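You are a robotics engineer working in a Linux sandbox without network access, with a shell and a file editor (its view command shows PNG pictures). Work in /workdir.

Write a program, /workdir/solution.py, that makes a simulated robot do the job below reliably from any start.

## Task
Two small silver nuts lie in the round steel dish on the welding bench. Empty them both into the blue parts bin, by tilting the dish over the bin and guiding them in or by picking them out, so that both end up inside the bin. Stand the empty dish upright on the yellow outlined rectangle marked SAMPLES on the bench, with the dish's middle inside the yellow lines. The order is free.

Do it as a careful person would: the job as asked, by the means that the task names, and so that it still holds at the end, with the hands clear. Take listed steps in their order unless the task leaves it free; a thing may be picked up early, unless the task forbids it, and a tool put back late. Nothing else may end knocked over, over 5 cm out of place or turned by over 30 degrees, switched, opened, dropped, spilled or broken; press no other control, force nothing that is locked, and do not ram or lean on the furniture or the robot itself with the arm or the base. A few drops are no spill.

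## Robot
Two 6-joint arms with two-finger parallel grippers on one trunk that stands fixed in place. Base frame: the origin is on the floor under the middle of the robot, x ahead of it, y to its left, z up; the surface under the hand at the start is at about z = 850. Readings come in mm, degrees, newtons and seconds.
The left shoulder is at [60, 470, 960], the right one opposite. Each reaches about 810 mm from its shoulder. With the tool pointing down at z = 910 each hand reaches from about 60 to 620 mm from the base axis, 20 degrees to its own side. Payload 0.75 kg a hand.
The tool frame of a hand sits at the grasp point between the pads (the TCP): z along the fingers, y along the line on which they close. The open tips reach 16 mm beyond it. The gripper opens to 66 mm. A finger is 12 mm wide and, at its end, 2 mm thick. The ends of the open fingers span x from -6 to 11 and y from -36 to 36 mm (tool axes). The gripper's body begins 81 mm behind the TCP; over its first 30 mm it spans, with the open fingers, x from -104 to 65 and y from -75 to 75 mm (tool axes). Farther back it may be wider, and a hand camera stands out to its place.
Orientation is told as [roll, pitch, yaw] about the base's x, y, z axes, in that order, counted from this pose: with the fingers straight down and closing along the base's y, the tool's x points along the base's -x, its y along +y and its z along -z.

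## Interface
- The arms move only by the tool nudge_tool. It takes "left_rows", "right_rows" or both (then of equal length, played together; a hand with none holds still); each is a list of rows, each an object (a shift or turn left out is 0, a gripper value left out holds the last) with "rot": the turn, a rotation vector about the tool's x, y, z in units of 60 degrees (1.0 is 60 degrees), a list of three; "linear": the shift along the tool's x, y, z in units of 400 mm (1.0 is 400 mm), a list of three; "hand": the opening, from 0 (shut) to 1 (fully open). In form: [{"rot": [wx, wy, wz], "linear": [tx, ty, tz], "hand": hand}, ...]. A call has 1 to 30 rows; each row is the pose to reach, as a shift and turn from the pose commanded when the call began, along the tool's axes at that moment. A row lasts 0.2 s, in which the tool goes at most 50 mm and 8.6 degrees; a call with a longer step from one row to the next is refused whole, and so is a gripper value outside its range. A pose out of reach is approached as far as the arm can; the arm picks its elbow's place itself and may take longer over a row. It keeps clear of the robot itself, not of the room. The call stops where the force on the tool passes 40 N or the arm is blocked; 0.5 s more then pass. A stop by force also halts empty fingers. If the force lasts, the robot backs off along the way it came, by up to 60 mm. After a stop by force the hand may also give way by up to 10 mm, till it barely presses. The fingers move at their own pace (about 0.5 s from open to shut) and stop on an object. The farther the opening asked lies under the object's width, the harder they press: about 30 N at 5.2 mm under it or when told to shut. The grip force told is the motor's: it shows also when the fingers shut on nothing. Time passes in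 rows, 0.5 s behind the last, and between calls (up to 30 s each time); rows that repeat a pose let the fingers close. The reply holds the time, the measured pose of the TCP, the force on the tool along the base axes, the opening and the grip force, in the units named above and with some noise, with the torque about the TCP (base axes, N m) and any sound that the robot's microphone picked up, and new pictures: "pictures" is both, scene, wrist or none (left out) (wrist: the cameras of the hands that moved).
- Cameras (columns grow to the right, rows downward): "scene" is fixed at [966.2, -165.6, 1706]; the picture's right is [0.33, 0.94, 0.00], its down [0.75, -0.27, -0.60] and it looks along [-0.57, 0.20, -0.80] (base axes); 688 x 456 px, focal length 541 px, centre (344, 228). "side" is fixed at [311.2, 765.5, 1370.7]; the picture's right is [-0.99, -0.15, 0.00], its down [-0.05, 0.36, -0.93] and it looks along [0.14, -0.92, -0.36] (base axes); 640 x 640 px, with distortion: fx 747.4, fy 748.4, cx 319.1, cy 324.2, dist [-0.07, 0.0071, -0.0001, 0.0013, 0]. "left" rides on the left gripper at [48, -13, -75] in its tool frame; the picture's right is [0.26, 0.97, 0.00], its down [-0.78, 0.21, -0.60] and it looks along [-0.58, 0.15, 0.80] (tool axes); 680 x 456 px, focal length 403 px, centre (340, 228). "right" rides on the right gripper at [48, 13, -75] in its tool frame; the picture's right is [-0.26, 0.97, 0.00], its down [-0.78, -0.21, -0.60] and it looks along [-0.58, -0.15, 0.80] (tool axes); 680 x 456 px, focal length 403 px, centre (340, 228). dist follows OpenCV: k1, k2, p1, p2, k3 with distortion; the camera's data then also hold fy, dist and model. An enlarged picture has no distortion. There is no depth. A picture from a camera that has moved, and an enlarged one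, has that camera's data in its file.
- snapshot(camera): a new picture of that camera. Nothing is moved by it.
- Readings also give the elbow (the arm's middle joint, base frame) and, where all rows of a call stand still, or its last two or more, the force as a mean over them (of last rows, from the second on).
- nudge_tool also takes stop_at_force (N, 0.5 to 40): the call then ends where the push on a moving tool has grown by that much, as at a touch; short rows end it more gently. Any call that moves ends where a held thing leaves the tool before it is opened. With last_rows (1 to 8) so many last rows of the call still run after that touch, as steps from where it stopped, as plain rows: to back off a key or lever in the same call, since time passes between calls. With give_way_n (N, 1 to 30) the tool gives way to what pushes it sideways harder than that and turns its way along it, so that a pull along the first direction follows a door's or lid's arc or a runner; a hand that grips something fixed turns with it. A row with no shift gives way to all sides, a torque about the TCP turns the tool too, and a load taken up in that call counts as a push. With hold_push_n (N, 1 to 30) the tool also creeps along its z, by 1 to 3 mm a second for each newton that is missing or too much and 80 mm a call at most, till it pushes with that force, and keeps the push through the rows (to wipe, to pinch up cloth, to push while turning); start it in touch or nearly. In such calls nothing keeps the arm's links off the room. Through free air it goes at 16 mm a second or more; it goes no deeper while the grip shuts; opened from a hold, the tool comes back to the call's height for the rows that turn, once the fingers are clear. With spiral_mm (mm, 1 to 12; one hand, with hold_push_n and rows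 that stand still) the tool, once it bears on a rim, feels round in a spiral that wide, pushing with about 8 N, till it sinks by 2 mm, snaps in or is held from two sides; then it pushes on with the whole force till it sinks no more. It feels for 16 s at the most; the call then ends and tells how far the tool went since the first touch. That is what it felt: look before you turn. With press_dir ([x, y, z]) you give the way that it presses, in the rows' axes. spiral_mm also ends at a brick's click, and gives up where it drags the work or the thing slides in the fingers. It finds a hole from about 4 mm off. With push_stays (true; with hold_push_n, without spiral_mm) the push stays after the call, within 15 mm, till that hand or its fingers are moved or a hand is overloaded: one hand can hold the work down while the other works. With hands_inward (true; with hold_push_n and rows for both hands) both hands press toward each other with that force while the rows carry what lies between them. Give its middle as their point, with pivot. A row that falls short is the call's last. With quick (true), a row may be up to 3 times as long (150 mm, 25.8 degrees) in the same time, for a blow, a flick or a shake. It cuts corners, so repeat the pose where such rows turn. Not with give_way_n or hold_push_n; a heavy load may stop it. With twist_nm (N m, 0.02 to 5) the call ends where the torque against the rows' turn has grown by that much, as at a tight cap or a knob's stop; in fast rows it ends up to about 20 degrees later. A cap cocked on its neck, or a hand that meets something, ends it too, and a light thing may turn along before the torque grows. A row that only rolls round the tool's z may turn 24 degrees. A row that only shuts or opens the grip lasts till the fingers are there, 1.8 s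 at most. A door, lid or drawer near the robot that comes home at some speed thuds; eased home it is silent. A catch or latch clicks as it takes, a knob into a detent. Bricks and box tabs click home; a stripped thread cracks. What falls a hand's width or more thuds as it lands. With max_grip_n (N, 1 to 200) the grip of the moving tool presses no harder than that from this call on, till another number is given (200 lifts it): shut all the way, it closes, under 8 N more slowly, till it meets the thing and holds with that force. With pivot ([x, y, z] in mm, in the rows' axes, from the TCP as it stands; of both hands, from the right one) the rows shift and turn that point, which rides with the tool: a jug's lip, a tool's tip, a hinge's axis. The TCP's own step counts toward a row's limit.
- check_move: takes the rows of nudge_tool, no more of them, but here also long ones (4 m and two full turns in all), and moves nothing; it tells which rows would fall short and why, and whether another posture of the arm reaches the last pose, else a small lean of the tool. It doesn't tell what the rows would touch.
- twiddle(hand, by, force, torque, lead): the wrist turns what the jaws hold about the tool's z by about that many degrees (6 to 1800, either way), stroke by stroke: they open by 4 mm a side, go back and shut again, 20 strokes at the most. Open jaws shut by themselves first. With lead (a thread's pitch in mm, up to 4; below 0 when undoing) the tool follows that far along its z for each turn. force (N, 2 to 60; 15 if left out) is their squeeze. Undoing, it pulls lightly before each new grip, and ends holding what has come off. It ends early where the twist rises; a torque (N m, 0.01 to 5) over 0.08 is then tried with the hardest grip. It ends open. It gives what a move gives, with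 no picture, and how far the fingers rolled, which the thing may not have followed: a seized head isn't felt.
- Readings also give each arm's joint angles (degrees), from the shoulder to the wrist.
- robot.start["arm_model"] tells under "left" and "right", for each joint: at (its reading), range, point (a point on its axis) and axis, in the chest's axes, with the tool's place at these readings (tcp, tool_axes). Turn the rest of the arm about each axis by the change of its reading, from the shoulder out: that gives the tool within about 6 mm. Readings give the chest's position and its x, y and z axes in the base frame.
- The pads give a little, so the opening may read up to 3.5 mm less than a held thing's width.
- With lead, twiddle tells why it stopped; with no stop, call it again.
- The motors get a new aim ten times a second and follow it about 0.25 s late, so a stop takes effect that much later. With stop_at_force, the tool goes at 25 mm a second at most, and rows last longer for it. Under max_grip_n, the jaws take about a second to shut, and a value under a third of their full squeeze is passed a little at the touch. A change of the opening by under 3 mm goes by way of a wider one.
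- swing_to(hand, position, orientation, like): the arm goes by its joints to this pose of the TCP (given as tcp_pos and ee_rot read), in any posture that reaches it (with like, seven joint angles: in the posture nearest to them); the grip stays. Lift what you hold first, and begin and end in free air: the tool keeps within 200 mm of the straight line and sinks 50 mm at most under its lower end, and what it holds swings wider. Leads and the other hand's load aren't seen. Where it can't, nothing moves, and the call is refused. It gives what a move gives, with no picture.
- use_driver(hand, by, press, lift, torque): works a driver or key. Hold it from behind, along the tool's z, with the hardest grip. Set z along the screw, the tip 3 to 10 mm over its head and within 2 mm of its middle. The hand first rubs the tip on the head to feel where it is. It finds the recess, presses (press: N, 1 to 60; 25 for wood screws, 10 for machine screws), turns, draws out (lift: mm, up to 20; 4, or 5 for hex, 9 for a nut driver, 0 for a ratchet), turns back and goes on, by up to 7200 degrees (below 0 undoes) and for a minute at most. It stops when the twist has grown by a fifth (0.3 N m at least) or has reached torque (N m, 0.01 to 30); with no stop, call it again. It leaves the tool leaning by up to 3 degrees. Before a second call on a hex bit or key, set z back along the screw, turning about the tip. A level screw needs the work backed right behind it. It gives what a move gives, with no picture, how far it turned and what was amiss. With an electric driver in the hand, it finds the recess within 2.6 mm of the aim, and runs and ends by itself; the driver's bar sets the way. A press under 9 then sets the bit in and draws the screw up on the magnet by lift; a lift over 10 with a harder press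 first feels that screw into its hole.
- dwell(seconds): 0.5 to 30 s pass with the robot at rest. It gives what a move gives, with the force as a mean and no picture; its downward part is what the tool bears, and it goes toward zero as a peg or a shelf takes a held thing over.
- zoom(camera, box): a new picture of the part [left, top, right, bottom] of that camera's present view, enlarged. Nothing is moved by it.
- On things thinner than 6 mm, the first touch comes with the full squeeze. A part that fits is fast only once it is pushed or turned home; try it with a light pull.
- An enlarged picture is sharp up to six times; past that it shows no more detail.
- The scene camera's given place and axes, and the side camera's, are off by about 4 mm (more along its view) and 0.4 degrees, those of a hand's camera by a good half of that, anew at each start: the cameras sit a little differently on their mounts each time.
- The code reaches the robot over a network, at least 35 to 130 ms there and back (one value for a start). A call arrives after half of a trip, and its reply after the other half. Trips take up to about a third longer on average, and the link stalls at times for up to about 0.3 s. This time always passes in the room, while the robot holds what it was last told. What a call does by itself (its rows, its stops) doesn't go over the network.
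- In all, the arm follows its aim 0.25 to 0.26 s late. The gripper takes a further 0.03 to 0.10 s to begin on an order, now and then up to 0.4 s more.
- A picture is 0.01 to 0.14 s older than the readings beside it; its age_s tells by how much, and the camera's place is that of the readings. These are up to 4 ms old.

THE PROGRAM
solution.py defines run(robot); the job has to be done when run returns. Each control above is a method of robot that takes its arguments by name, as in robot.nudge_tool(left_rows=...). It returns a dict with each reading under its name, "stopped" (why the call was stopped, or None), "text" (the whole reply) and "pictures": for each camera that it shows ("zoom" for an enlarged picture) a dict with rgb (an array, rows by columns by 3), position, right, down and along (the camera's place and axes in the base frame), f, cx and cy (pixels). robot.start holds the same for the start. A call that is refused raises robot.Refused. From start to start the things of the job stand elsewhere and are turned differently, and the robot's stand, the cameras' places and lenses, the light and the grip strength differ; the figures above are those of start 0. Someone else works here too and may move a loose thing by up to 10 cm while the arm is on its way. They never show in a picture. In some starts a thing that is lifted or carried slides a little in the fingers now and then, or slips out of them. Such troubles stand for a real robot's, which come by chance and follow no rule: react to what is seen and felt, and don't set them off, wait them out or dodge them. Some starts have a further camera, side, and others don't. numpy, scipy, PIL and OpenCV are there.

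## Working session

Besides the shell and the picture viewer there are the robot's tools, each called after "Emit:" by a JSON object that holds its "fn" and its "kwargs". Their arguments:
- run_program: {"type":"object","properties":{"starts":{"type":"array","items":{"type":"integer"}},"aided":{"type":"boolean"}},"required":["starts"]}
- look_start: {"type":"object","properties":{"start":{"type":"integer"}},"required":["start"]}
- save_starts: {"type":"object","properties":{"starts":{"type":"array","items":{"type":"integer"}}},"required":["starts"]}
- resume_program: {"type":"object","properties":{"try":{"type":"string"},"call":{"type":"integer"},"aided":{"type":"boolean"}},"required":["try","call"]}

Start 0 reads:
time: 0.0
left_tcp_pos: [261.7, 125.3, 1161.0]
left_ee_rot: [0.6, 0.3, -0.1]
left_wrist_force: [-0.7, 0.5, -0.5]
left_moment: [-0.03, -0.01, -0.02]
left_opening: 66.0
left_gripper_force: 0.1
left_joint angles: [59.7, 13.6, 0.0, 52.2, 0.0, 115.0, 59.6]
left_elbow: [124.9, 359.1, 1238.0]
right_tcp_pos: [268.7, -108.8, 1161.7]
right_ee_rot: [-0.5, 0.2, 0.0]
right_wrist_force: [-0.3, -0.1, -1.1]
right_moment: [-0.03, 0.01, 0.02]
right_opening: 66.0
right_gripper_force: 0.0
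right_joint angles: [60.0, 18.5, 0.0, 44.7, 0.0, 117.4, 59.9]
right_elbow: [136.1, -338.9, 1226.1]
chest position: [-0.0, -0.1, 960.2]
chest axes: [[1.0, -0.0002, 0.0], [0.0002, 1.0, 0.0], [0.0, 0.0, 1.0]]
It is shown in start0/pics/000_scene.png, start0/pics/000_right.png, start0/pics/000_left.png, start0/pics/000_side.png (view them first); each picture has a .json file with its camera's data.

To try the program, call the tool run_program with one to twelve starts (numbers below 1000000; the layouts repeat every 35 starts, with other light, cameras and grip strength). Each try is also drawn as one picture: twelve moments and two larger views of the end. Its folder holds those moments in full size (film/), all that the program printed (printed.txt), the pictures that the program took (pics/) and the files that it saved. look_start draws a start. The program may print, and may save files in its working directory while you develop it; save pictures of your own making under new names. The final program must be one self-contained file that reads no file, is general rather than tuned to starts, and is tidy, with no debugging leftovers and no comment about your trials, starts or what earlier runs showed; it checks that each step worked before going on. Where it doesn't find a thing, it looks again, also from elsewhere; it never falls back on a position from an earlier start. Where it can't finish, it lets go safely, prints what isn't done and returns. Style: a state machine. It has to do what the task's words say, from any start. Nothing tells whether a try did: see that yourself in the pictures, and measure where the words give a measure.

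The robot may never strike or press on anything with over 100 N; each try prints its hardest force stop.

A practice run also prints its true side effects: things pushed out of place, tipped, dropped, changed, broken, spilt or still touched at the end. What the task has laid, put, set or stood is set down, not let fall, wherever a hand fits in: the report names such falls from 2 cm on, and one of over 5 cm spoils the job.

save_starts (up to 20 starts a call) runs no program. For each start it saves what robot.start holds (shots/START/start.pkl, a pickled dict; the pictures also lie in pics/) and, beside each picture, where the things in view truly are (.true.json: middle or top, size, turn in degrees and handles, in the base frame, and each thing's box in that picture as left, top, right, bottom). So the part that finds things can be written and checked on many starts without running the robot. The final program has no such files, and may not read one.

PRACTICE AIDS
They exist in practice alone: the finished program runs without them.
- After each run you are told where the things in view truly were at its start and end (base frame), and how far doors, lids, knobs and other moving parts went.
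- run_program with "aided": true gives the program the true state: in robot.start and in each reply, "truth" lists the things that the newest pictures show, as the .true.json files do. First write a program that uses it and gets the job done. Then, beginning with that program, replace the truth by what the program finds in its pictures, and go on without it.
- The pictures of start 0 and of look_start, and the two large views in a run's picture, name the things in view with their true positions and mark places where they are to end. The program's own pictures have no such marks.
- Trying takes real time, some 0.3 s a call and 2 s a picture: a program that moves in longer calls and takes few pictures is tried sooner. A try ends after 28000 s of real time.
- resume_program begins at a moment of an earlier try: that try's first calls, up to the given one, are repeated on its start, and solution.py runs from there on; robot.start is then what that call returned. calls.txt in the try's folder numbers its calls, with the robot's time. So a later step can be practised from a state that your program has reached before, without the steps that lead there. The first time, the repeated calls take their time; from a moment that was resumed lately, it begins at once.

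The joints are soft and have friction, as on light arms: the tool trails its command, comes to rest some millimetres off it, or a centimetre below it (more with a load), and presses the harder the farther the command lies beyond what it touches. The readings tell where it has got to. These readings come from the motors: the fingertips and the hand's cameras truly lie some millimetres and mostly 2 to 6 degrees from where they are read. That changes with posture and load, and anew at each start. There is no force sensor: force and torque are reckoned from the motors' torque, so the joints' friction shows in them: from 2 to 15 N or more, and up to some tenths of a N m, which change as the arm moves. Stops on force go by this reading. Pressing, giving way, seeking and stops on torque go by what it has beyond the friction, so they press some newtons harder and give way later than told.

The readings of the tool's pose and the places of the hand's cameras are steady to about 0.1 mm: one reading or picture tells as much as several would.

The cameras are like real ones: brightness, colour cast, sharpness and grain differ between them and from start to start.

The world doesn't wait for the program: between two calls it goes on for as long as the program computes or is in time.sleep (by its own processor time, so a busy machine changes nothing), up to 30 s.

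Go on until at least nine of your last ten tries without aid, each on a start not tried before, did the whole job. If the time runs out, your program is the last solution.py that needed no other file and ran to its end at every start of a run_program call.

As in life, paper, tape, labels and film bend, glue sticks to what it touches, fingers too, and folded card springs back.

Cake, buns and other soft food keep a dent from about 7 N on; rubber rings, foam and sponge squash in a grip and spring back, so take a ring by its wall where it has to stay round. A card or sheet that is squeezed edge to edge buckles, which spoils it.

```bash
cd /workdir; ls -laR . | head -50; for f in start0/pics/*.json; do echo $f; cat $f; echo; done; nproc; free -g; python3 -c "import cv2, scipy, numpy; print(cv2.__version__, scipy.__version__, numpy.__version__)"
```

```text
.:
total 16
drwxr-xr-x  4 agent agent 4096 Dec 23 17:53 .
drwxr-xr-x 22 root  root  4096 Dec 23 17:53 ..
drwxr-xr-x  2 agent agent 4096 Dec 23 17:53 pics
drwxr-xr-x  3 agent agent 4096 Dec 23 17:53 start0

./pics:
total 8
drwxr-xr-x 2 agent agent 4096 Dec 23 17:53 .
drwxr-xr-x 4 agent agent 4096 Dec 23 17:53 ..

./start0:
total 12
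drwxr-xr-x 3 agent agent 4096 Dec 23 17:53 .
drwxr-xr-x 4 agent agent 4096 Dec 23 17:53 ..
drwxr-xr-x 2 agent agent 4096 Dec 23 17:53 pics

./start0/pics:
total 2020
drwxr-xr-x 2 agent agent   4096 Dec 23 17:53 .
drwxr-xr-x 3 agent agent   4096 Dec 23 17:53 ..
-rw-r--r-- 1 agent agent    195 Jan  1  1970 000_left.json
-rw-r--r-- 1 agent agent 393122 Jan  1  1970 000_left.png
-rw-r--r-- 1 agent agent    197 Jan  1  1970 000_right.json
-rw-r--r-- 1 agent agent 467566 Jan  1  1970 000_right.png
-rw-r--r-- 1 agent agent    196 Jan  1  1970 000_scene.json
-rw-r--r-- 1 agent agent 487174 Jan  1  1970 000_scene.png
-rw-r--r-- 1 agent agent    274 Jan  1  1970 000_side.json
-rw-r--r-- 1 agent agent 689948 Jan  1  1970 000_side.png
start0/pics/000_left.json
{"position": [214.8, 112.2, 1237.2], "right": [-0.2566, 0.9664, 0.0115], "down": [0.7783, 0.1996, 0.5953], "along": [0.5731, 0.1617, -0.8034], "f": 403.0, "cx": 340.0, "cy": 228.0, "age_s": 0.05}
start0/pics/000_right.json
{"position": [221.3, -95.2, 1235.5], "right": [0.2541, 0.9671, -0.0096], "down": [0.7783, -0.1985, 0.5957], "along": [0.5742, -0.1588, -0.8031], "f": 403.0, "cx": 340.0, "cy": 228.0, "age_s": 0.03}
start0/pics/000_scene.json
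{"position": [966.2, -165.6, 1706.0], "right": [0.3336, 0.9427, 0.0], "down": [0.7535, -0.2666, -0.6009], "along": [-0.5665, 0.2004, -0.7993], "f": 541.3, "cx": 344.0, "cy": 228.0, "age_s": 0.041}
start0/pics/000_side.json
{"position": [311.2, 765.5, 1370.7], "right": [-0.9893, -0.1457, 0.0], "down": [-0.0529, 0.3589, -0.9319], "along": [0.1358, -0.9219, -0.3628], "f": 747.4, "cx": 319.1, "cy": 324.2, "fy": 748.4, "dist": [-0.07, 0.0071, -0.0001, 0.0013, 0], "model": "radial", "age_s": 0.049}
2
               total        used        free      shared  buff/cache   available
Mem:               3           0           3           0           0           3
Swap:              0           0           0
4.12.0 1.16.1 2.3.5
```

View /workdir/start0/pics/000_scene.png

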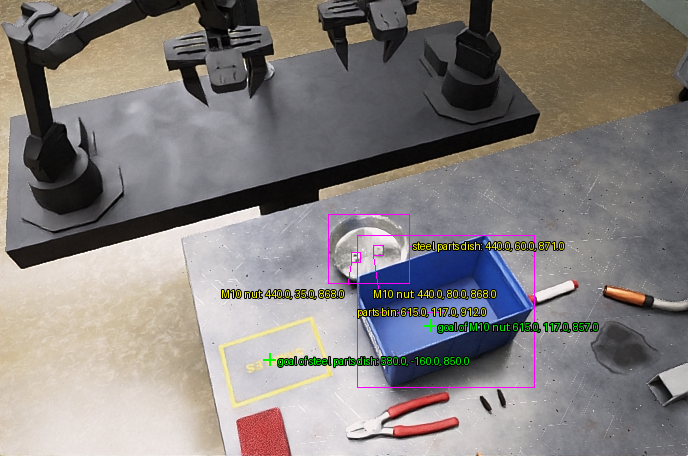

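View /workdir/start0/pics/000_right.png

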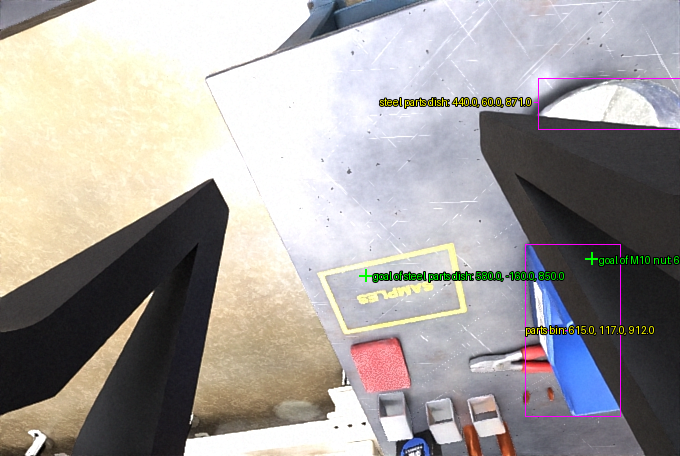

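View /workdir/start0/pics/000_left.png

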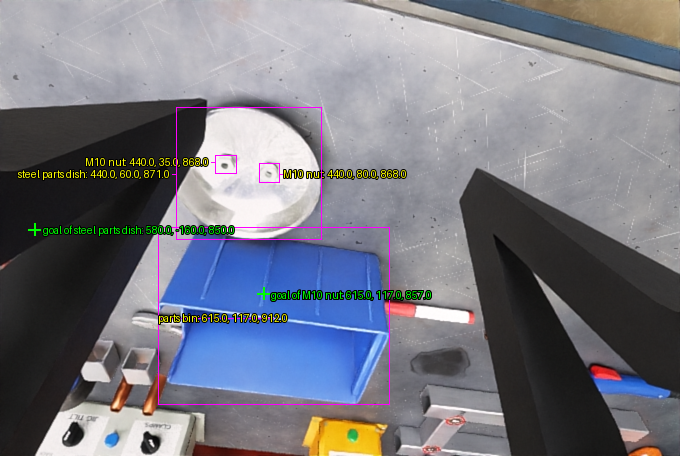

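View /workdir/start0/pics/000_side.png

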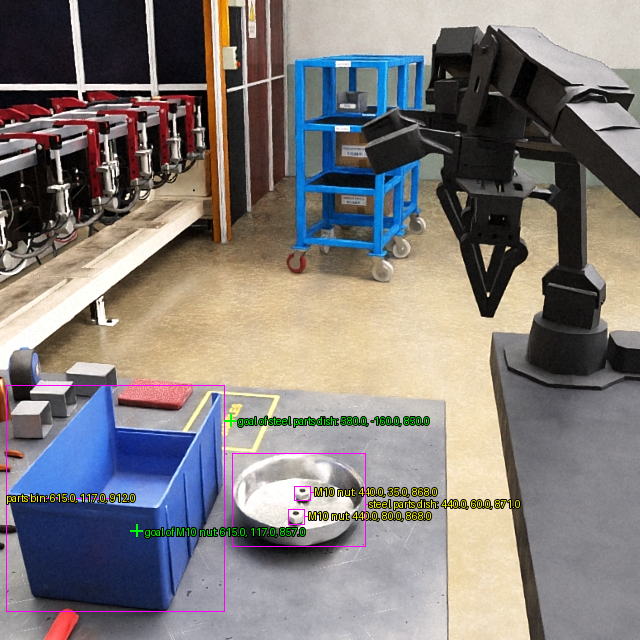

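Emit:
{"fn": "save_starts", "kwargs": {"starts": [0,1,2,3,4,5,6,7,8,9,10,11,12,13,14,15,16,17,18,19]}}

```text
shots/0: start.pkl, pics/000_scene.true.json, pics/000_right.true.json, pics/000_left.true.json, pics/000_side.true.json
shots/1: start.pkl, pics/000_scene.true.json, pics/000_right.true.json, pics/000_left.true.json, pics/000_side.true.json
shots/2: start.pkl, pics/000_scene.true.json, pics/000_right.true.json, pics/000_left.true.json, pics/000_side.true.json
shots/3: start.pkl, pics/000_scene.true.json, pics/000_right.true.json, pics/000_left.true.json, pics/000_side.true.json
shots/4: start.pkl, pics/000_scene.true.json, pics/000_right.true.json, pics/000_left.true.json, pics/000_side.true.json
shots/5: start.pkl, pics/000_scene.true.json, pics/000_right.true.json, pics/000_left.true.json, pics/000_side.true.json
shots/6: start.pkl, pics/000_scene.true.json, pics/000_right.true.json, pics/000_left.true.json, pics/000_side.true.json
shots/7: start.pkl, pics/000_scene.true.json, pics/000_right.true.json, pics/000_left.true.json, pics/000_side.true.json
shots/8: start.pkl, pics/000_scene.true.json, pics/000_right.true.json, pics/000_left.true.json, pics/000_side.true.json
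shots/9: start.pkl, pics/000_scene.true.json, pics/000_right.true.json, pics/000_left.true.json, pics/000_side.true.json
shots/10: start.pkl, pics/000_scene.true.json, pics/000_right.true.json, pics/000_left.true.json, pics/000_side.true.json
shots/11: start.pkl, pics/000_scene.true.json, pics/000_right.true.json, pics/000_left.true.json, pics/000_side.true.json
shots/12: start.pkl, pics/000_scene.true.json, pics/000_right.true.json, pics/000_left.true.json, pics/000_side.true.json
shots/13: start.pkl, pics/000_scene.true.json, pics/000_right.true.json, pics/000_left.true.json, pics/000_side.true.json
shots/14: start.pkl, pics/000_scene.true.json, pics/000_right.true.json, pics/000_left.true.json, pics/000_side.true.json
shots/15: start.pkl, pics/000_scene.true.json, pics/000_right.true.json, pics/000_left.true.json, pics/000_side.true.json
shots/16: start.pkl, pics/000_scene.true.json, pics/000_right.true.json, pics/000_left.true.json, pics/000_side.true.json
shots/17: start.pkl, pics/000_scene.true.json, pics/000_right.true.json, pics/000_left.true.json, pics/000_side.true.json
shots/18: start.pkl, pics/000_scene.true.json, pics/000_right.true.json, pics/000_left.true.json, pics/000_side.true.json
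shots/19: start.pkl, pics/000_scene.true.json, pics/000_right.true.json, pics/000_left.true.json, pics/000_side.true.json
```

```bash
cd /workdir; ls shots/0 shots/0/pics; cat shots/0/pics/000_scene.true.json; echo; python3 -c "
import pickle
d=pickle.load(open('shots/0/start.pkl','rb'))
for k,v in d.items():
    if k=='pictures':
        for c,p in v.items(): print(c,{a:(b if a!='rgb' else b.shape) for a,b in p.items()})
    else: print(k,':',v)
"
```

```text
shots/0:
pics
start.pkl

shots/0/pics:
000_left.json
000_left.png
000_left.true.json
000_right.json
000_right.png
000_right.true.json
000_scene.json
000_scene.png
000_scene.true.json
000_side.json
000_side.png
000_side.true.json
{"time_s": 0.0, "things": [{"name": "M10 nut", "centre": [440.0, 80.0, 868.0], "size": [20.0, 17.0, 8.0], "yaw": -90.0, "tilt": 0, "foot_top_z": [864.0, 872.0], "box": [373, 245, 383, 255]}, {"name": "parts bin", "centre": [615.0, 117.0, 912.0], "size": [150.0, 235.0, 125.0], "yaw": 1.0, "tilt": 0, "foot_top_z": [850.0, 975.0], "handles": [[617.0, 2.0, 915.0]], "box": [357, 235, 534, 387]}, {"name": "M10 nut", "centre": [440.0, 35.0, 868.0], "size": [20.0, 17.0, 8.0], "yaw": -90.0, "tilt": 0, "foot_top_z": [864.0, 872.0], "box": [351, 252, 360, 262]}, {"name": "steel parts dish", "centre": [440.0, 60.0, 871.0], "size": [150.0, 146.0, 42.0], "yaw": -90.0, "tilt": 0, "foot_top_z": [850.0, 892.0], "box": [328, 214, 409, 283]}, {"name": "yellow marked square", "top": [580.0, -160.0, 850.0], "size": [170.0, 116.0], "yaw": -90.0}]}
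stopped : None
text : time: 0.0
left_tcp_pos: [261.7, 125.3, 1161.0]
left_ee_rot: [0.6, 0.3, -0.1]
left_wrist_force: [-0.7, 0.5, -0.5]
left_moment: [-0.03, -0.01, -0.02]
left_opening: 66.0
left_gripper_force: 0.1
left_joint angles: [59.7, 13.6, 0.0, 52.2, 0.0, 115.0, 59.6]
left_elbow: [124.9, 359.1, 1238.0]
right_tcp_pos: [268.7, -108.8, 1161.7]
right_ee_rot: [-0.5, 0.2, 0.0]
right_wrist_force: [-0.3, -0.1, -1.1]
right_moment: [-0.03, 0.01, 0.02]
right_opening: 66.0
right_gripper_force: 0.0
right_joint angles: [60.0, 18.5, 0.0, 44.7, 0.0, 117.4, 59.9]
right_elbow: [136.1, -338.9, 1226.1]
chest position: [-0.0, -0.1, 960.2]
chest axes: [[1.0, -0.0002, 0.0], [0.0002, 1.0, 0.0], [0.0, 0.0, 1.0]]
time : 0.0
left_tcp_pos : [261.7, 125.3, 1161.0]
left_ee_rot : [0.6, 0.3, -0.1]
left_wrist_force : [-0.7, 0.5, -0.5]
left_moment : [-0.03, -0.01, -0.02]
left_opening : 66.0
left_gripper_force : 0.1
left_joint angles : [59.7, 13.6, 0.0, 52.2, 0.0, 115.0, 59.6]
left_elbow : [124.9, 359.1, 1238.0]
right_tcp_pos : [268.7, -108.8, 1161.7]
right_ee_rot : [-0.5, 0.2, 0.0]
right_wrist_force : [-0.3, -0.1, -1.1]
right_moment : [-0.03, 0.01, 0.02]
right_opening : 66.0
right_gripper_force : 0.0
right_joint angles : [60.0, 18.5, 0.0, 44.7, 0.0, 117.4, 59.9]
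right_elbow : [136.1, -338.9, 1226.1]
chest position : [-0.0, -0.1, 960.2]
chest axes : [[1.0, -0.0002, 0.0], [0.0002, 1.0, 0.0], [0.0, 0.0, 1.0]]
scene {'position': array([ 966.2, -165.6, 1706. ]), 'right': array([0.3336, 0.9427, 0.    ]), 'down': array([ 0.7535, -0.2666, -0.6009]), 'along': array([-0.5665,  0.2004, -0.7993]), 'f': 541.3, 'cx': 344.0, 'cy': 228.0, 'age_s': 0.041, 'rgb': (456, 688, 3)}
right {'position': array([ 221.3,  -95.2, 1235.5]), 'right': array([ 0.2541,  0.9671, -0.0096]), 'down': array([ 0.7783, -0.1985,  0.5957]), 'along': array([ 0.5742, -0.1588, -0.8031]), 'f': 403.0, 'cx': 340.0, 'cy': 228.0, 'age_s': 0.03, 'rgb': (456, 680, 3)}
left {'position': array([ 214.8,  112.2, 1237.2]), 'right': array([-0.2566,  0.9664,  0.0115]), 'down': array([0.7783, 0.1996, 0.5953]), 'along': array([ 0.5731,  0.1617, -0.8034]), 'f': 403.0, 'cx': 340.0, 'cy': 228.0, 'age_s': 0.05, 'rgb': (456, 680, 3)}
side {'position': array([ 311.2,  765.5, 1370.7]), 'right': array([-0.9893, -0.1457,  0.    ]), 'down': array([-0.0529,  0.3589, -0.9319]), 'along': array([ 0.1358, -0.9219, -0.3628]), 'f': 747.4, 'cx': 319.1, 'cy': 324.2, 'fy': 748.4, 'dist': array([-0.07  ,  0.0071, -0.0001,  0.0013,  0.    ]), 'model': 'radial', 'age_s': 0.049, 'rgb': (640, 640, 3)}
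arm_model : {'left': {'at': [59.68, 13.59, 0.0, 52.18, -0.03, 114.97, 59.57], 'range': [[-175.0, 175.0], [-104.0, 70.0], [0.0, 0.0], [2.0, 178.0], [-175.0, 175.0], [-105.0, 126.0], [-175.0, 175.0]], 'point': [[60.0, 470.0, -48.0], [60.0, 470.0, 0.0], [60.0, 470.0, 0.0], [124.8, 359.2, 277.6], [216.8, 201.8, 359.7], [262.9, 123.1, 400.8], [262.2, 124.2, 296.0]], 'axis': [[0.0, 0.0, -1.0], [0.8632, 0.5048, 0.0], [0.0, 0.0, 0.0], [0.8632, 0.5048, 0.0], [-0.4603, 0.7872, -0.4105], [0.8631, 0.505, 0.0005], [0.0061, -0.0113, 0.9999]], 'slides': [False, False, False, False, False, False, False], 'tcp': [261.7, 125.3, 201.0], 'tool_axes': [[-1.0, 0.0009, 0.0053], [0.001, 0.9999, 0.0113], [-0.0053, 0.0113, -0.9999]]}, 'right': {'at': [59.97, 18.46, 0.0, 44.67, 0.01, 117.43, 59.92], 'range': [[-175.0, 175.0], [-104.0, 70.0], [0.0, 0.0], [2.0, 178.0], [-175.0, 175.0], [-105.0, 126.0], [-175.0, 175.0]], 'point': [[60.0, -470.0, -48.1], [60.0, -470.0, 0.0], [60.0, -470.0, 0.0], [135.8, -338.9, 265.7], [225.1, -184.4, 356.1], [269.7, -107.2, 401.3], [269.2, -108.0, 296.6]], 'axis': [[0.0, 0.0, 1.0], [-0.8658, 0.5004, 0.0], [0.0, 0.0, 0.0], [-0.8658, 0.5004, 0.0], [0.4464, 0.7723, 0.452], [-0.8658, 0.5003, 0.0002], [-0.005, -0.0083, -1.0]], 'slides': [False, False, False, False, False, False, False], 'tcp': [268.8, -108.8, 201.6], 'tool_axes': [[-1.0, -0.0002, 0.0042], [-0.0002, 1.0, -0.0083], [-0.0042, -0.0083, -1.0]]}}
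```

```bash
cd /workdir; cat > lsstarts.py <<'E'
import json,pickle,glob,sys,numpy as np
for s in sorted(int(p.split('/')[1]) for p in glob.glob('shots/*/start.pkl')):
    d=pickle.load(open(f'shots/{s}/start.pkl','rb'))
    th={}
    for f in glob.glob(f'shots/{s}/pics/*.true.json'):
        for t in json.load(open(f))['things']:
            th[(t['name'],tuple(t.get('centre',t.get('top'))))]=t
    print('==',s,list(d['pictures']),d['left_tcp_pos'],d['right_tcp_pos'],d['chest position'],'scene',d['pictures']['scene']['position'],d['pictures']['scene']['f'])
    for k,t in sorted(th.items()):
        print('   ',k,t['size'],t['yaw'],t.get('tilt'),t.get('foot_top_z'),t.get('handles',''))
E
python3 lsstarts.py
python3 -c "
import pickle,cv2,numpy as np
for b in range(2):
    ims=[]
    for s in range(b*9,b*9+9):
        d=pickle.load(open(f'shots/{s}/start.pkl','rb'))
        im=d['pictures']['scene']['rgb'][:,:,::-1].copy()
        im=cv2.resize(im,(688,456))
        cv2.putText(im,str(s),(10,30),0,1,(0,0,255),2)
        ims.append(im)
    cv2.imwrite(f'pics/m{b}.png',np.vstack([np.hstack(ims[i*3:i*3+3]) for i in range(3)]))
"
```

```text
== 0 ['scene', 'right', 'left', 'side'] [261.7, 125.3, 1161.0] [268.7, -108.8, 1161.7] [-0.0, -0.1, 960.2] scene [ 966.2 -165.6 1706. ] 541.3
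    ('M10 nut', (440.0, 35.0, 868.0)) [20.0, 17.0, 8.0] -90.0 0 [864.0, 872.0] 
    ('M10 nut', (440.0, 80.0, 868.0)) [20.0, 17.0, 8.0] -90.0 0 [864.0, 872.0] 
    ('parts bin', (615.0, 117.0, 912.0)) [150.0, 235.0, 125.0] 1.0 0 [850.0, 975.0] [[617.0, 2.0, 915.0]]
    ('steel parts dish', (440.0, 60.0, 871.0)) [150.0, 146.0, 42.0] -90.0 0 [850.0, 892.0] 
    ('yellow marked square', (580.0, -160.0, 850.0)) [170.0, 116.0] -90.0 None None 
== 1 ['scene', 'right', 'left', 'side'] [264.9, 119.3, 1161.6] [254.9, -137.8, 1162.2] [0.1, -0.1, 960.0] scene [ 516.9  528.5 1642.7] 626.4
    ('M10 nut', (390.0, -15.0, 868.0)) [20.0, 17.0, 8.0] -90.0 0 [864.0, 872.0] 
    ('M10 nut', (390.0, 30.0, 868.0)) [20.0, 17.0, 8.0] -90.0 0 [864.0, 872.0] 
    ('parts bin', (570.0, 50.0, 912.0)) [150.0, 235.0, 125.0] 0.0 0 [850.0, 975.0] [[570.0, -65.0, 915.0]]
    ('steel parts dish', (390.0, 10.0, 871.0)) [150.0, 146.0, 42.0] -90.0 0 [850.0, 892.0] 
    ('yellow marked square', (530.0, -210.0, 850.0)) [170.0, 116.0] -90.0 None None 
== 2 ['scene', 'right', 'left', 'side'] [289.9, 205.0, 1162.0] [300.5, -470.6, 1158.0] [-0.0, -0.1, 960.0] scene [ 974.   -60.3 1743.6] 626.4
    ('M10 nut', (440.0, 85.0, 868.0)) [20.0, 17.0, 8.0] -90.0 0 [864.0, 872.0] 
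    ('M10 nut', (440.0, 130.0, 868.0)) [20.0, 17.0, 8.0] -90.0 0 [864.0, 872.0] 
    ('parts bin', (620.0, 150.0, 912.0)) [150.0, 235.0, 125.0] 0.0 0 [850.0, 975.0] [[620.0, 36.0, 915.0]]
    ('steel parts dish', (440.0, 110.0, 871.0)) [150.0, 146.0, 42.0] -90.0 0 [850.0, 892.0] 
    ('yellow marked square', (580.0, -110.0, 850.0)) [170.0, 116.0] -90.0 None None 
== 3 ['scene', 'right', 'left', 'side'] [262.4, 124.6, 1161.7] [263.0, -122.2, 1161.4] [0.2, 0.2, 959.9] scene [1027.  -209.3 1630.8] 525.5
    ('M10 nut', (440.0, 35.0, 868.0)) [20.0, 17.0, 8.0] -90.0 0 [864.0, 872.0] 
    ('M10 nut', (440.0, 80.0, 868.0)) [20.0, 17.0, 8.0] -90.0 0 [864.0, 872.0] 
    ('parts bin', (620.0, 100.0, 912.0)) [150.0, 235.0, 125.0] 0.0 0 [850.0, 975.0] [[620.0, -15.0, 915.0]]
    ('steel parts dish', (440.0, 60.0, 871.0)) [150.0, 146.0, 42.0] -90.0 0 [850.0, 892.0] 
    ('yellow marked square', (580.0, -160.0, 850.0)) [170.0, 116.0] -90.0 None None 
== 4 ['scene', 'right', 'left', 'side'] [298.1, 192.3, 1162.1] [300.6, -470.6, 1157.7] [-0.0, 0.1, 959.9] scene [ 504.6  443.  1714.3] 626.4
    ('M10 nut', (390.0, 85.0, 868.0)) [20.0, 17.0, 8.0] -90.0 0 [864.0, 872.0] 
    ('M10 nut', (390.0, 130.0, 868.0)) [20.0, 17.0, 8.0] -90.0 0 [864.0, 872.0] 
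    ('parts bin', (570.0, 150.0, 912.0)) [150.0, 235.0, 125.0] 0.0 0 [850.0, 975.0] [[570.0, 36.0, 915.0]]
    ('steel parts dish', (390.0, 110.0, 871.0)) [150.0, 146.0, 42.0] -90.0 0 [850.0, 892.0] 
    ('yellow marked square', (530.0, -110.0, 850.0)) [170.0, 116.0] -90.0 None None 
== 5 ['scene', 'right', 'left', 'side'] [262.8, 123.5, 1182.3] [265.0, -118.0, 1161.6] [0.3, -0.0, 960.0] scene [1039.2   40.3 1591.9] 626.4
    ('M10 nut', (390.0, 35.0, 868.0)) [20.0, 17.0, 8.0] -90.0 0 [864.0, 872.0] 
    ('M10 nut', (390.0, 80.0, 868.0)) [20.0, 17.0, 8.0] -90.0 0 [864.0, 872.0] 
    ('parts bin', (570.0, 100.0, 912.0)) [150.0, 235.0, 125.0] 0.0 0 [850.0, 975.0] [[570.0, -14.0, 915.0]]
    ('steel parts dish', (390.0, 60.0, 871.0)) [150.0, 146.0, 42.0] -90.0 0 [850.0, 892.0] 
    ('yellow marked square', (530.0, -160.0, 850.0)) [170.0, 116.0] -90.0 None None 
== 6 ['scene', 'right', 'left', 'side'] [300.8, 188.0, 1161.7] [276.2, -88.3, 1161.2] [-0.1, -0.1, 960.0] scene [1060.     9.  1628.2] 597.8
    ('M10 nut', (440.0, 85.0, 868.0)) [20.0, 17.0, 8.0] -90.0 0 [864.0, 872.0] 
    ('M10 nut', (440.0, 130.0, 868.0)) [20.0, 17.0, 8.0] -90.0 0 [864.0, 872.0] 
    ('parts bin', (620.0, 150.0, 912.0)) [150.0, 235.0, 125.0] 0.0 0 [850.0, 975.0] [[620.0, 36.0, 915.0]]
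    ('steel parts dish', (440.0, 110.0, 871.0)) [150.0, 146.0, 42.0] -90.0 0 [850.0, 892.0] 
    ('yellow marked square', (580.0, -110.0, 850.0)) [170.0, 116.0] -90.0 None None 
== 7 ['scene', 'right', 'left', 'side'] [259.0, 130.4, 1161.9] [264.6, -118.9, 1162.0] [-0.0, -0.0, 960.0] scene [ 388.4  661.  1554.2] 626.4
    ('M10 nut', (440.0, 35.0, 868.0)) [20.0, 17.0, 8.0] -90.0 0 [864.0, 872.0] 
    ('M10 nut', (440.0, 80.0, 868.0)) [20.0, 17.0, 8.0] -90.0 0 [864.0, 872.0] 
    ('parts bin', (620.0, 100.0, 912.0)) [150.0, 235.0, 125.0] 0.0 0 [850.0, 975.0] [[620.0, -15.0, 915.0]]
    ('steel parts dish', (440.0, 60.0, 871.0)) [150.0, 146.0, 42.0] -90.0 0 [850.0, 892.0] 
    ('yellow marked square', (580.0, -160.0, 850.0)) [170.0, 116.0] -90.0 None None 
== 8 ['scene', 'right', 'left', 'side'] [308.8, 173.3, 1161.9] [300.6, -469.7, 1158.0] [0.1, 0.0, 960.0] scene [ 970.8 -276.8 1671.5] 567.6
    ('M10 nut', (390.0, 85.0, 868.0)) [20.0, 17.0, 8.0] -90.0 0 [864.0, 872.0] 
    ('M10 nut', (390.0, 130.0, 868.0)) [20.0, 17.0, 8.0] -90.0 0 [864.0, 872.0] 
    ('parts bin', (570.0, 150.0, 912.0)) [150.0, 235.0, 125.0] 0.0 0 [850.0, 975.0] [[570.0, 36.0, 915.0]]
    ('steel parts dish', (390.0, 110.0, 871.0)) [150.0, 146.0, 42.0] -90.0 0 [850.0, 892.0] 
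    ('yellow marked square', (530.0, -110.0, 850.0)) [170.0, 116.0] -90.0 None None 
== 9 ['scene', 'right', 'left', 'side'] [306.5, 177.8, 1162.0] [263.2, -121.1, 1161.6] [0.0, -0.2, 959.8] scene [ 462.4  -72.2 1900.7] 604.7
    ('M10 nut', (390.0, 35.0, 868.0)) [20.0, 17.0, 8.0] -90.0 0 [864.0, 872.0] 
    ('M10 nut', (390.0, 80.0, 868.0)) [20.0, 17.0, 8.0] -90.0 0 [864.0, 872.0] 
    ('marker pen', (575.0, 325.0, 859.0)) [135.0, 20.0, 18.0] -88.0 0 [850.0, 868.0] 
    ('parts bin', (570.0, 100.0, 912.0)) [150.0, 235.0, 125.0] 0.0 0 [850.0, 975.0] [[570.0, -15.0, 915.0]]
    ('steel parts dish', (390.0, 60.0, 871.0)) [150.0, 146.0, 42.0] -90.0 0 [850.0, 892.0] 
    ('yellow marked square', (530.0, -160.0, 850.0)) [170.0, 116.0] -90.0 None None 
== 10 ['scene', 'right', 'left', 'side'] [259.7, 130.2, 1161.8] [273.8, -95.5, 1161.3] [0.1, -0.0, 960.1] scene [ 931.1  -29.7 1746. ] 602.1
    ('M10 nut', (440.0, 35.0, 868.0)) [20.0, 17.0, 8.0] -90.0 0 [864.0, 872.0] 
    ('M10 nut', (440.0, 80.0, 868.0)) [20.0, 17.0, 8.0] -90.0 0 [864.0, 872.0] 
    ('parts bin', (620.0, 100.0, 912.0)) [150.0, 235.0, 125.0] 0.0 0 [850.0, 975.0] [[620.0, -14.0, 915.0]]
    ('steel parts dish', (440.0, 60.0, 871.0)) [150.0, 146.0, 42.0] -90.0 0 [850.0, 892.0] 
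    ('yellow marked square', (580.0, -160.0, 850.0)) [170.0, 116.0] -90.0 None None 
== 11 ['scene', 'right', 'left', 'side'] [283.4, 212.0, 1162.3] [274.0, -93.9, 1161.4] [-0.0, -0.1, 959.8] scene [ 531.9  596.5 1670.6] 626.4
    ('M10 nut', (390.0, 85.0, 868.0)) [20.0, 17.0, 8.0] -90.0 0 [864.0, 872.0] 
    ('M10 nut', (390.0, 130.0, 868.0)) [20.0, 17.0, 8.0] -90.0 0 [864.0, 872.0] 
    ('parts bin', (570.0, 150.0, 912.0)) [150.0, 235.0, 125.0] 0.0 0 [850.0, 975.0] [[570.0, 36.0, 915.0]]
    ('steel parts dish', (390.0, 110.0, 871.0)) [150.0, 146.0, 42.0] -90.0 0 [850.0, 892.0] 
    ('yellow marked square', (530.0, -110.0, 850.0)) [170.0, 116.0] -90.0 None None 
== 12 ['scene', 'right', 'left', 'side'] [308.0, 177.0, 1161.6] [272.2, -101.3, 1161.5] [-0.0, -0.0, 959.9] scene [ 859.9 -192.8 1737.5] 536.9
    ('M10 nut', (390.0, 35.0, 868.0)) [20.0, 17.0, 8.0] -90.0 0 [864.0, 872.0] 
    ('M10 nut', (390.0, 80.0, 868.0)) [20.0, 17.0, 8.0] -90.0 0 [864.0, 872.0] 
    ('marker pen', (575.0, 325.0, 859.0)) [135.0, 20.0, 18.0] -88.0 0 [850.0, 868.0] 
    ('parts bin', (570.0, 100.0, 912.0)) [150.0, 235.0, 125.0] 0.0 0 [850.0, 975.0] [[570.0, -15.0, 915.0]]
    ('steel parts dish', (390.0, 60.0, 871.0)) [150.0, 146.0, 42.0] -90.0 0 [850.0, 892.0] 
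    ('yellow marked square', (530.0, -160.0, 850.0)) [170.0, 116.0] -90.0 None None 
== 13 ['scene', 'right', 'left', 'side'] [272.0, 102.9, 1161.8] [300.7, -469.9, 1157.9] [-0.3, 0.0, 960.3] scene [1011.4 -302.8 1655.7] 557.6
    ('M10 nut', (440.0, 35.0, 868.0)) [20.0, 17.0, 8.0] -90.0 0 [864.0, 872.0] 
    ('M10 nut', (440.0, 80.0, 868.0)) [20.0, 17.0, 8.0] -90.0 0 [864.0, 872.0] 
    ('parts bin', (620.0, 100.0, 912.0)) [150.0, 235.0, 125.0] 0.0 0 [850.0, 975.0] [[620.0, -14.0, 915.0]]
    ('steel parts dish', (440.0, 60.0, 871.0)) [150.0, 146.0, 42.0] -90.0 0 [850.0, 892.0] 
    ('yellow marked square', (580.0, -160.0, 850.0)) [170.0, 116.0] -90.0 None None 
== 14 ['scene', 'right', 'left', 'side'] [309.7, 172.8, 1161.2] [300.4, -470.0, 1158.1] [-0.0, -0.1, 959.9] scene [1008.8 -179.1 1653.1] 593.0
    ('M10 nut', (390.0, 85.0, 868.0)) [20.0, 17.0, 8.0] -90.0 0 [864.0, 872.0] 
    ('M10 nut', (390.0, 130.0, 868.0)) [20.0, 17.0, 8.0] -90.0 0 [864.0, 872.0] 
    ('marker pen', (575.0, 375.0, 859.0)) [135.0, 20.0, 18.0] -88.0 0 [850.0, 868.0] 
    ('parts bin', (570.0, 150.0, 912.0)) [150.0, 235.0, 125.0] 0.0 0 [850.0, 975.0] [[570.0, 36.0, 915.0]]
    ('steel parts dish', (390.0, 110.0, 871.0)) [150.0, 146.0, 42.0] -90.0 0 [850.0, 892.0] 
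    ('yellow marked square', (530.0, -110.0, 850.0)) [170.0, 116.0] -90.0 None None 
== 15 ['scene', 'right', 'left', 'side'] [254.0, 140.3, 1162.1] [274.2, -96.7, 1160.7] [0.1, -0.1, 960.0] scene [ 890.8  -89.5 1734.7] 569.9
    ('M10 nut', (390.0, 35.0, 868.0)) [20.0, 17.0, 8.0] -90.0 0 [864.0, 872.0] 
    ('M10 nut', (390.0, 80.0, 868.0)) [20.0, 17.0, 8.0] -90.0 0 [864.0, 872.0] 
    ('parts bin', (570.0, 100.0, 912.0)) [150.0, 235.0, 125.0] 0.0 0 [850.0, 975.0] [[570.0, -15.0, 915.0]]
    ('steel parts dish', (390.0, 60.0, 871.0)) [150.0, 146.0, 42.0] -90.0 0 [850.0, 892.0] 
    ('yellow marked square', (530.0, -160.0, 850.0)) [170.0, 116.0] -90.0 None None 
== 16 ['scene', 'right', 'left', 'side'] [256.0, 136.9, 1161.4] [277.6, -86.2, 1160.8] [0.1, -0.1, 960.0] scene [ 714.5  417.6 1738.1] 626.4
    ('M10 nut', (390.0, 85.0, 868.0)) [20.0, 17.0, 8.0] -90.0 0 [864.0, 872.0] 
    ('M10 nut', (390.0, 130.0, 868.0)) [20.0, 17.0, 8.0] -90.0 0 [864.0, 872.0] 
    ('parts bin', (570.0, 150.0, 912.0)) [150.0, 235.0, 125.0] 0.0 0 [850.0, 975.0] [[570.0, 36.0, 915.0]]
    ('steel parts dish', (390.0, 110.0, 871.0)) [150.0, 146.0, 42.0] -90.0 0 [850.0, 892.0] 
    ('yellow marked square', (530.0, -110.0, 850.0)) [170.0, 116.0] -90.0 None None 
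== 17 ['scene', 'right', 'left', 'side'] [263.8, 121.4, 1161.6] [274.7, -92.9, 1161.3] [-0.0, -0.1, 960.0] scene [ 599.3 -175.3 1863. ] 548.7
    ('M10 nut', (390.0, 35.0, 868.0)) [20.0, 17.0, 8.0] -90.0 0 [864.0, 872.0] 
    ('M10 nut', (390.0, 80.0, 868.0)) [20.0, 17.0, 8.0] -90.0 0 [864.0, 872.0] 
    ('parts bin', (570.0, 100.0, 912.0)) [150.0, 235.0, 125.0] 0.0 0 [850.0, 975.0] [[570.0, -15.0, 915.0]]
    ('steel parts dish', (390.0, 60.0, 871.0)) [150.0, 146.0, 42.0] -90.0 0 [850.0, 892.0] 
    ('yellow marked square', (530.0, -160.0, 850.0)) [170.0, 116.0] -90.0 None None 
== 18 ['scene', 'right', 'left', 'side'] [258.0, 133.5, 1161.4] [300.9, -470.4, 1158.5] [0.2, -0.2, 959.8] scene [ 948.9 -323.8 1672.5] 563.0
    ('M10 nut', (390.0, 85.0, 868.0)) [20.0, 17.0, 8.0] -90.0 0 [864.0, 872.0] 
    ('M10 nut', (390.0, 130.0, 868.0)) [20.0, 17.0, 8.0] -90.0 0 [864.0, 872.0] 
    ('parts bin', (570.0, 150.0, 912.0)) [150.0, 235.0, 125.0] 0.0 0 [850.0, 975.0] [[570.0, 36.0, 915.0]]
    ('steel parts dish', (390.0, 110.0, 871.0)) [150.0, 146.0, 42.0] -90.0 0 [850.0, 892.0] 
    ('yellow marked square', (530.0, -110.0, 850.0)) [170.0, 116.0] -90.0 None None 
== 19 ['scene', 'right', 'left', 'side'] [268.3, 111.0, 1161.3] [271.4, -101.6, 1161.1] [0.1, 0.1, 960.0] scene [ 973.5 -134.1 1655.2] 550.5
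    ('M10 nut', (390.0, 35.0, 868.0)) [20.0, 17.0, 8.0] -90.0 0 [864.0, 872.0] 
    ('M10 nut', (390.0, 80.0, 868.0)) [20.0, 17.0, 8.0] -90.0 0 [864.0, 872.0] 
    ('parts bin', (570.0, 100.0, 912.0)) [150.0, 235.0, 125.0] 0.0 0 [850.0, 975.0] [[570.0, -15.0, 915.0]]
    ('steel parts dish', (390.0, 60.0, 871.0)) [150.0, 146.0, 42.0] -90.0 0 [850.0, 892.0] 
    ('yellow marked square', (530.0, -160.0, 850.0)) [170.0, 116.0] -90.0 None None 
```

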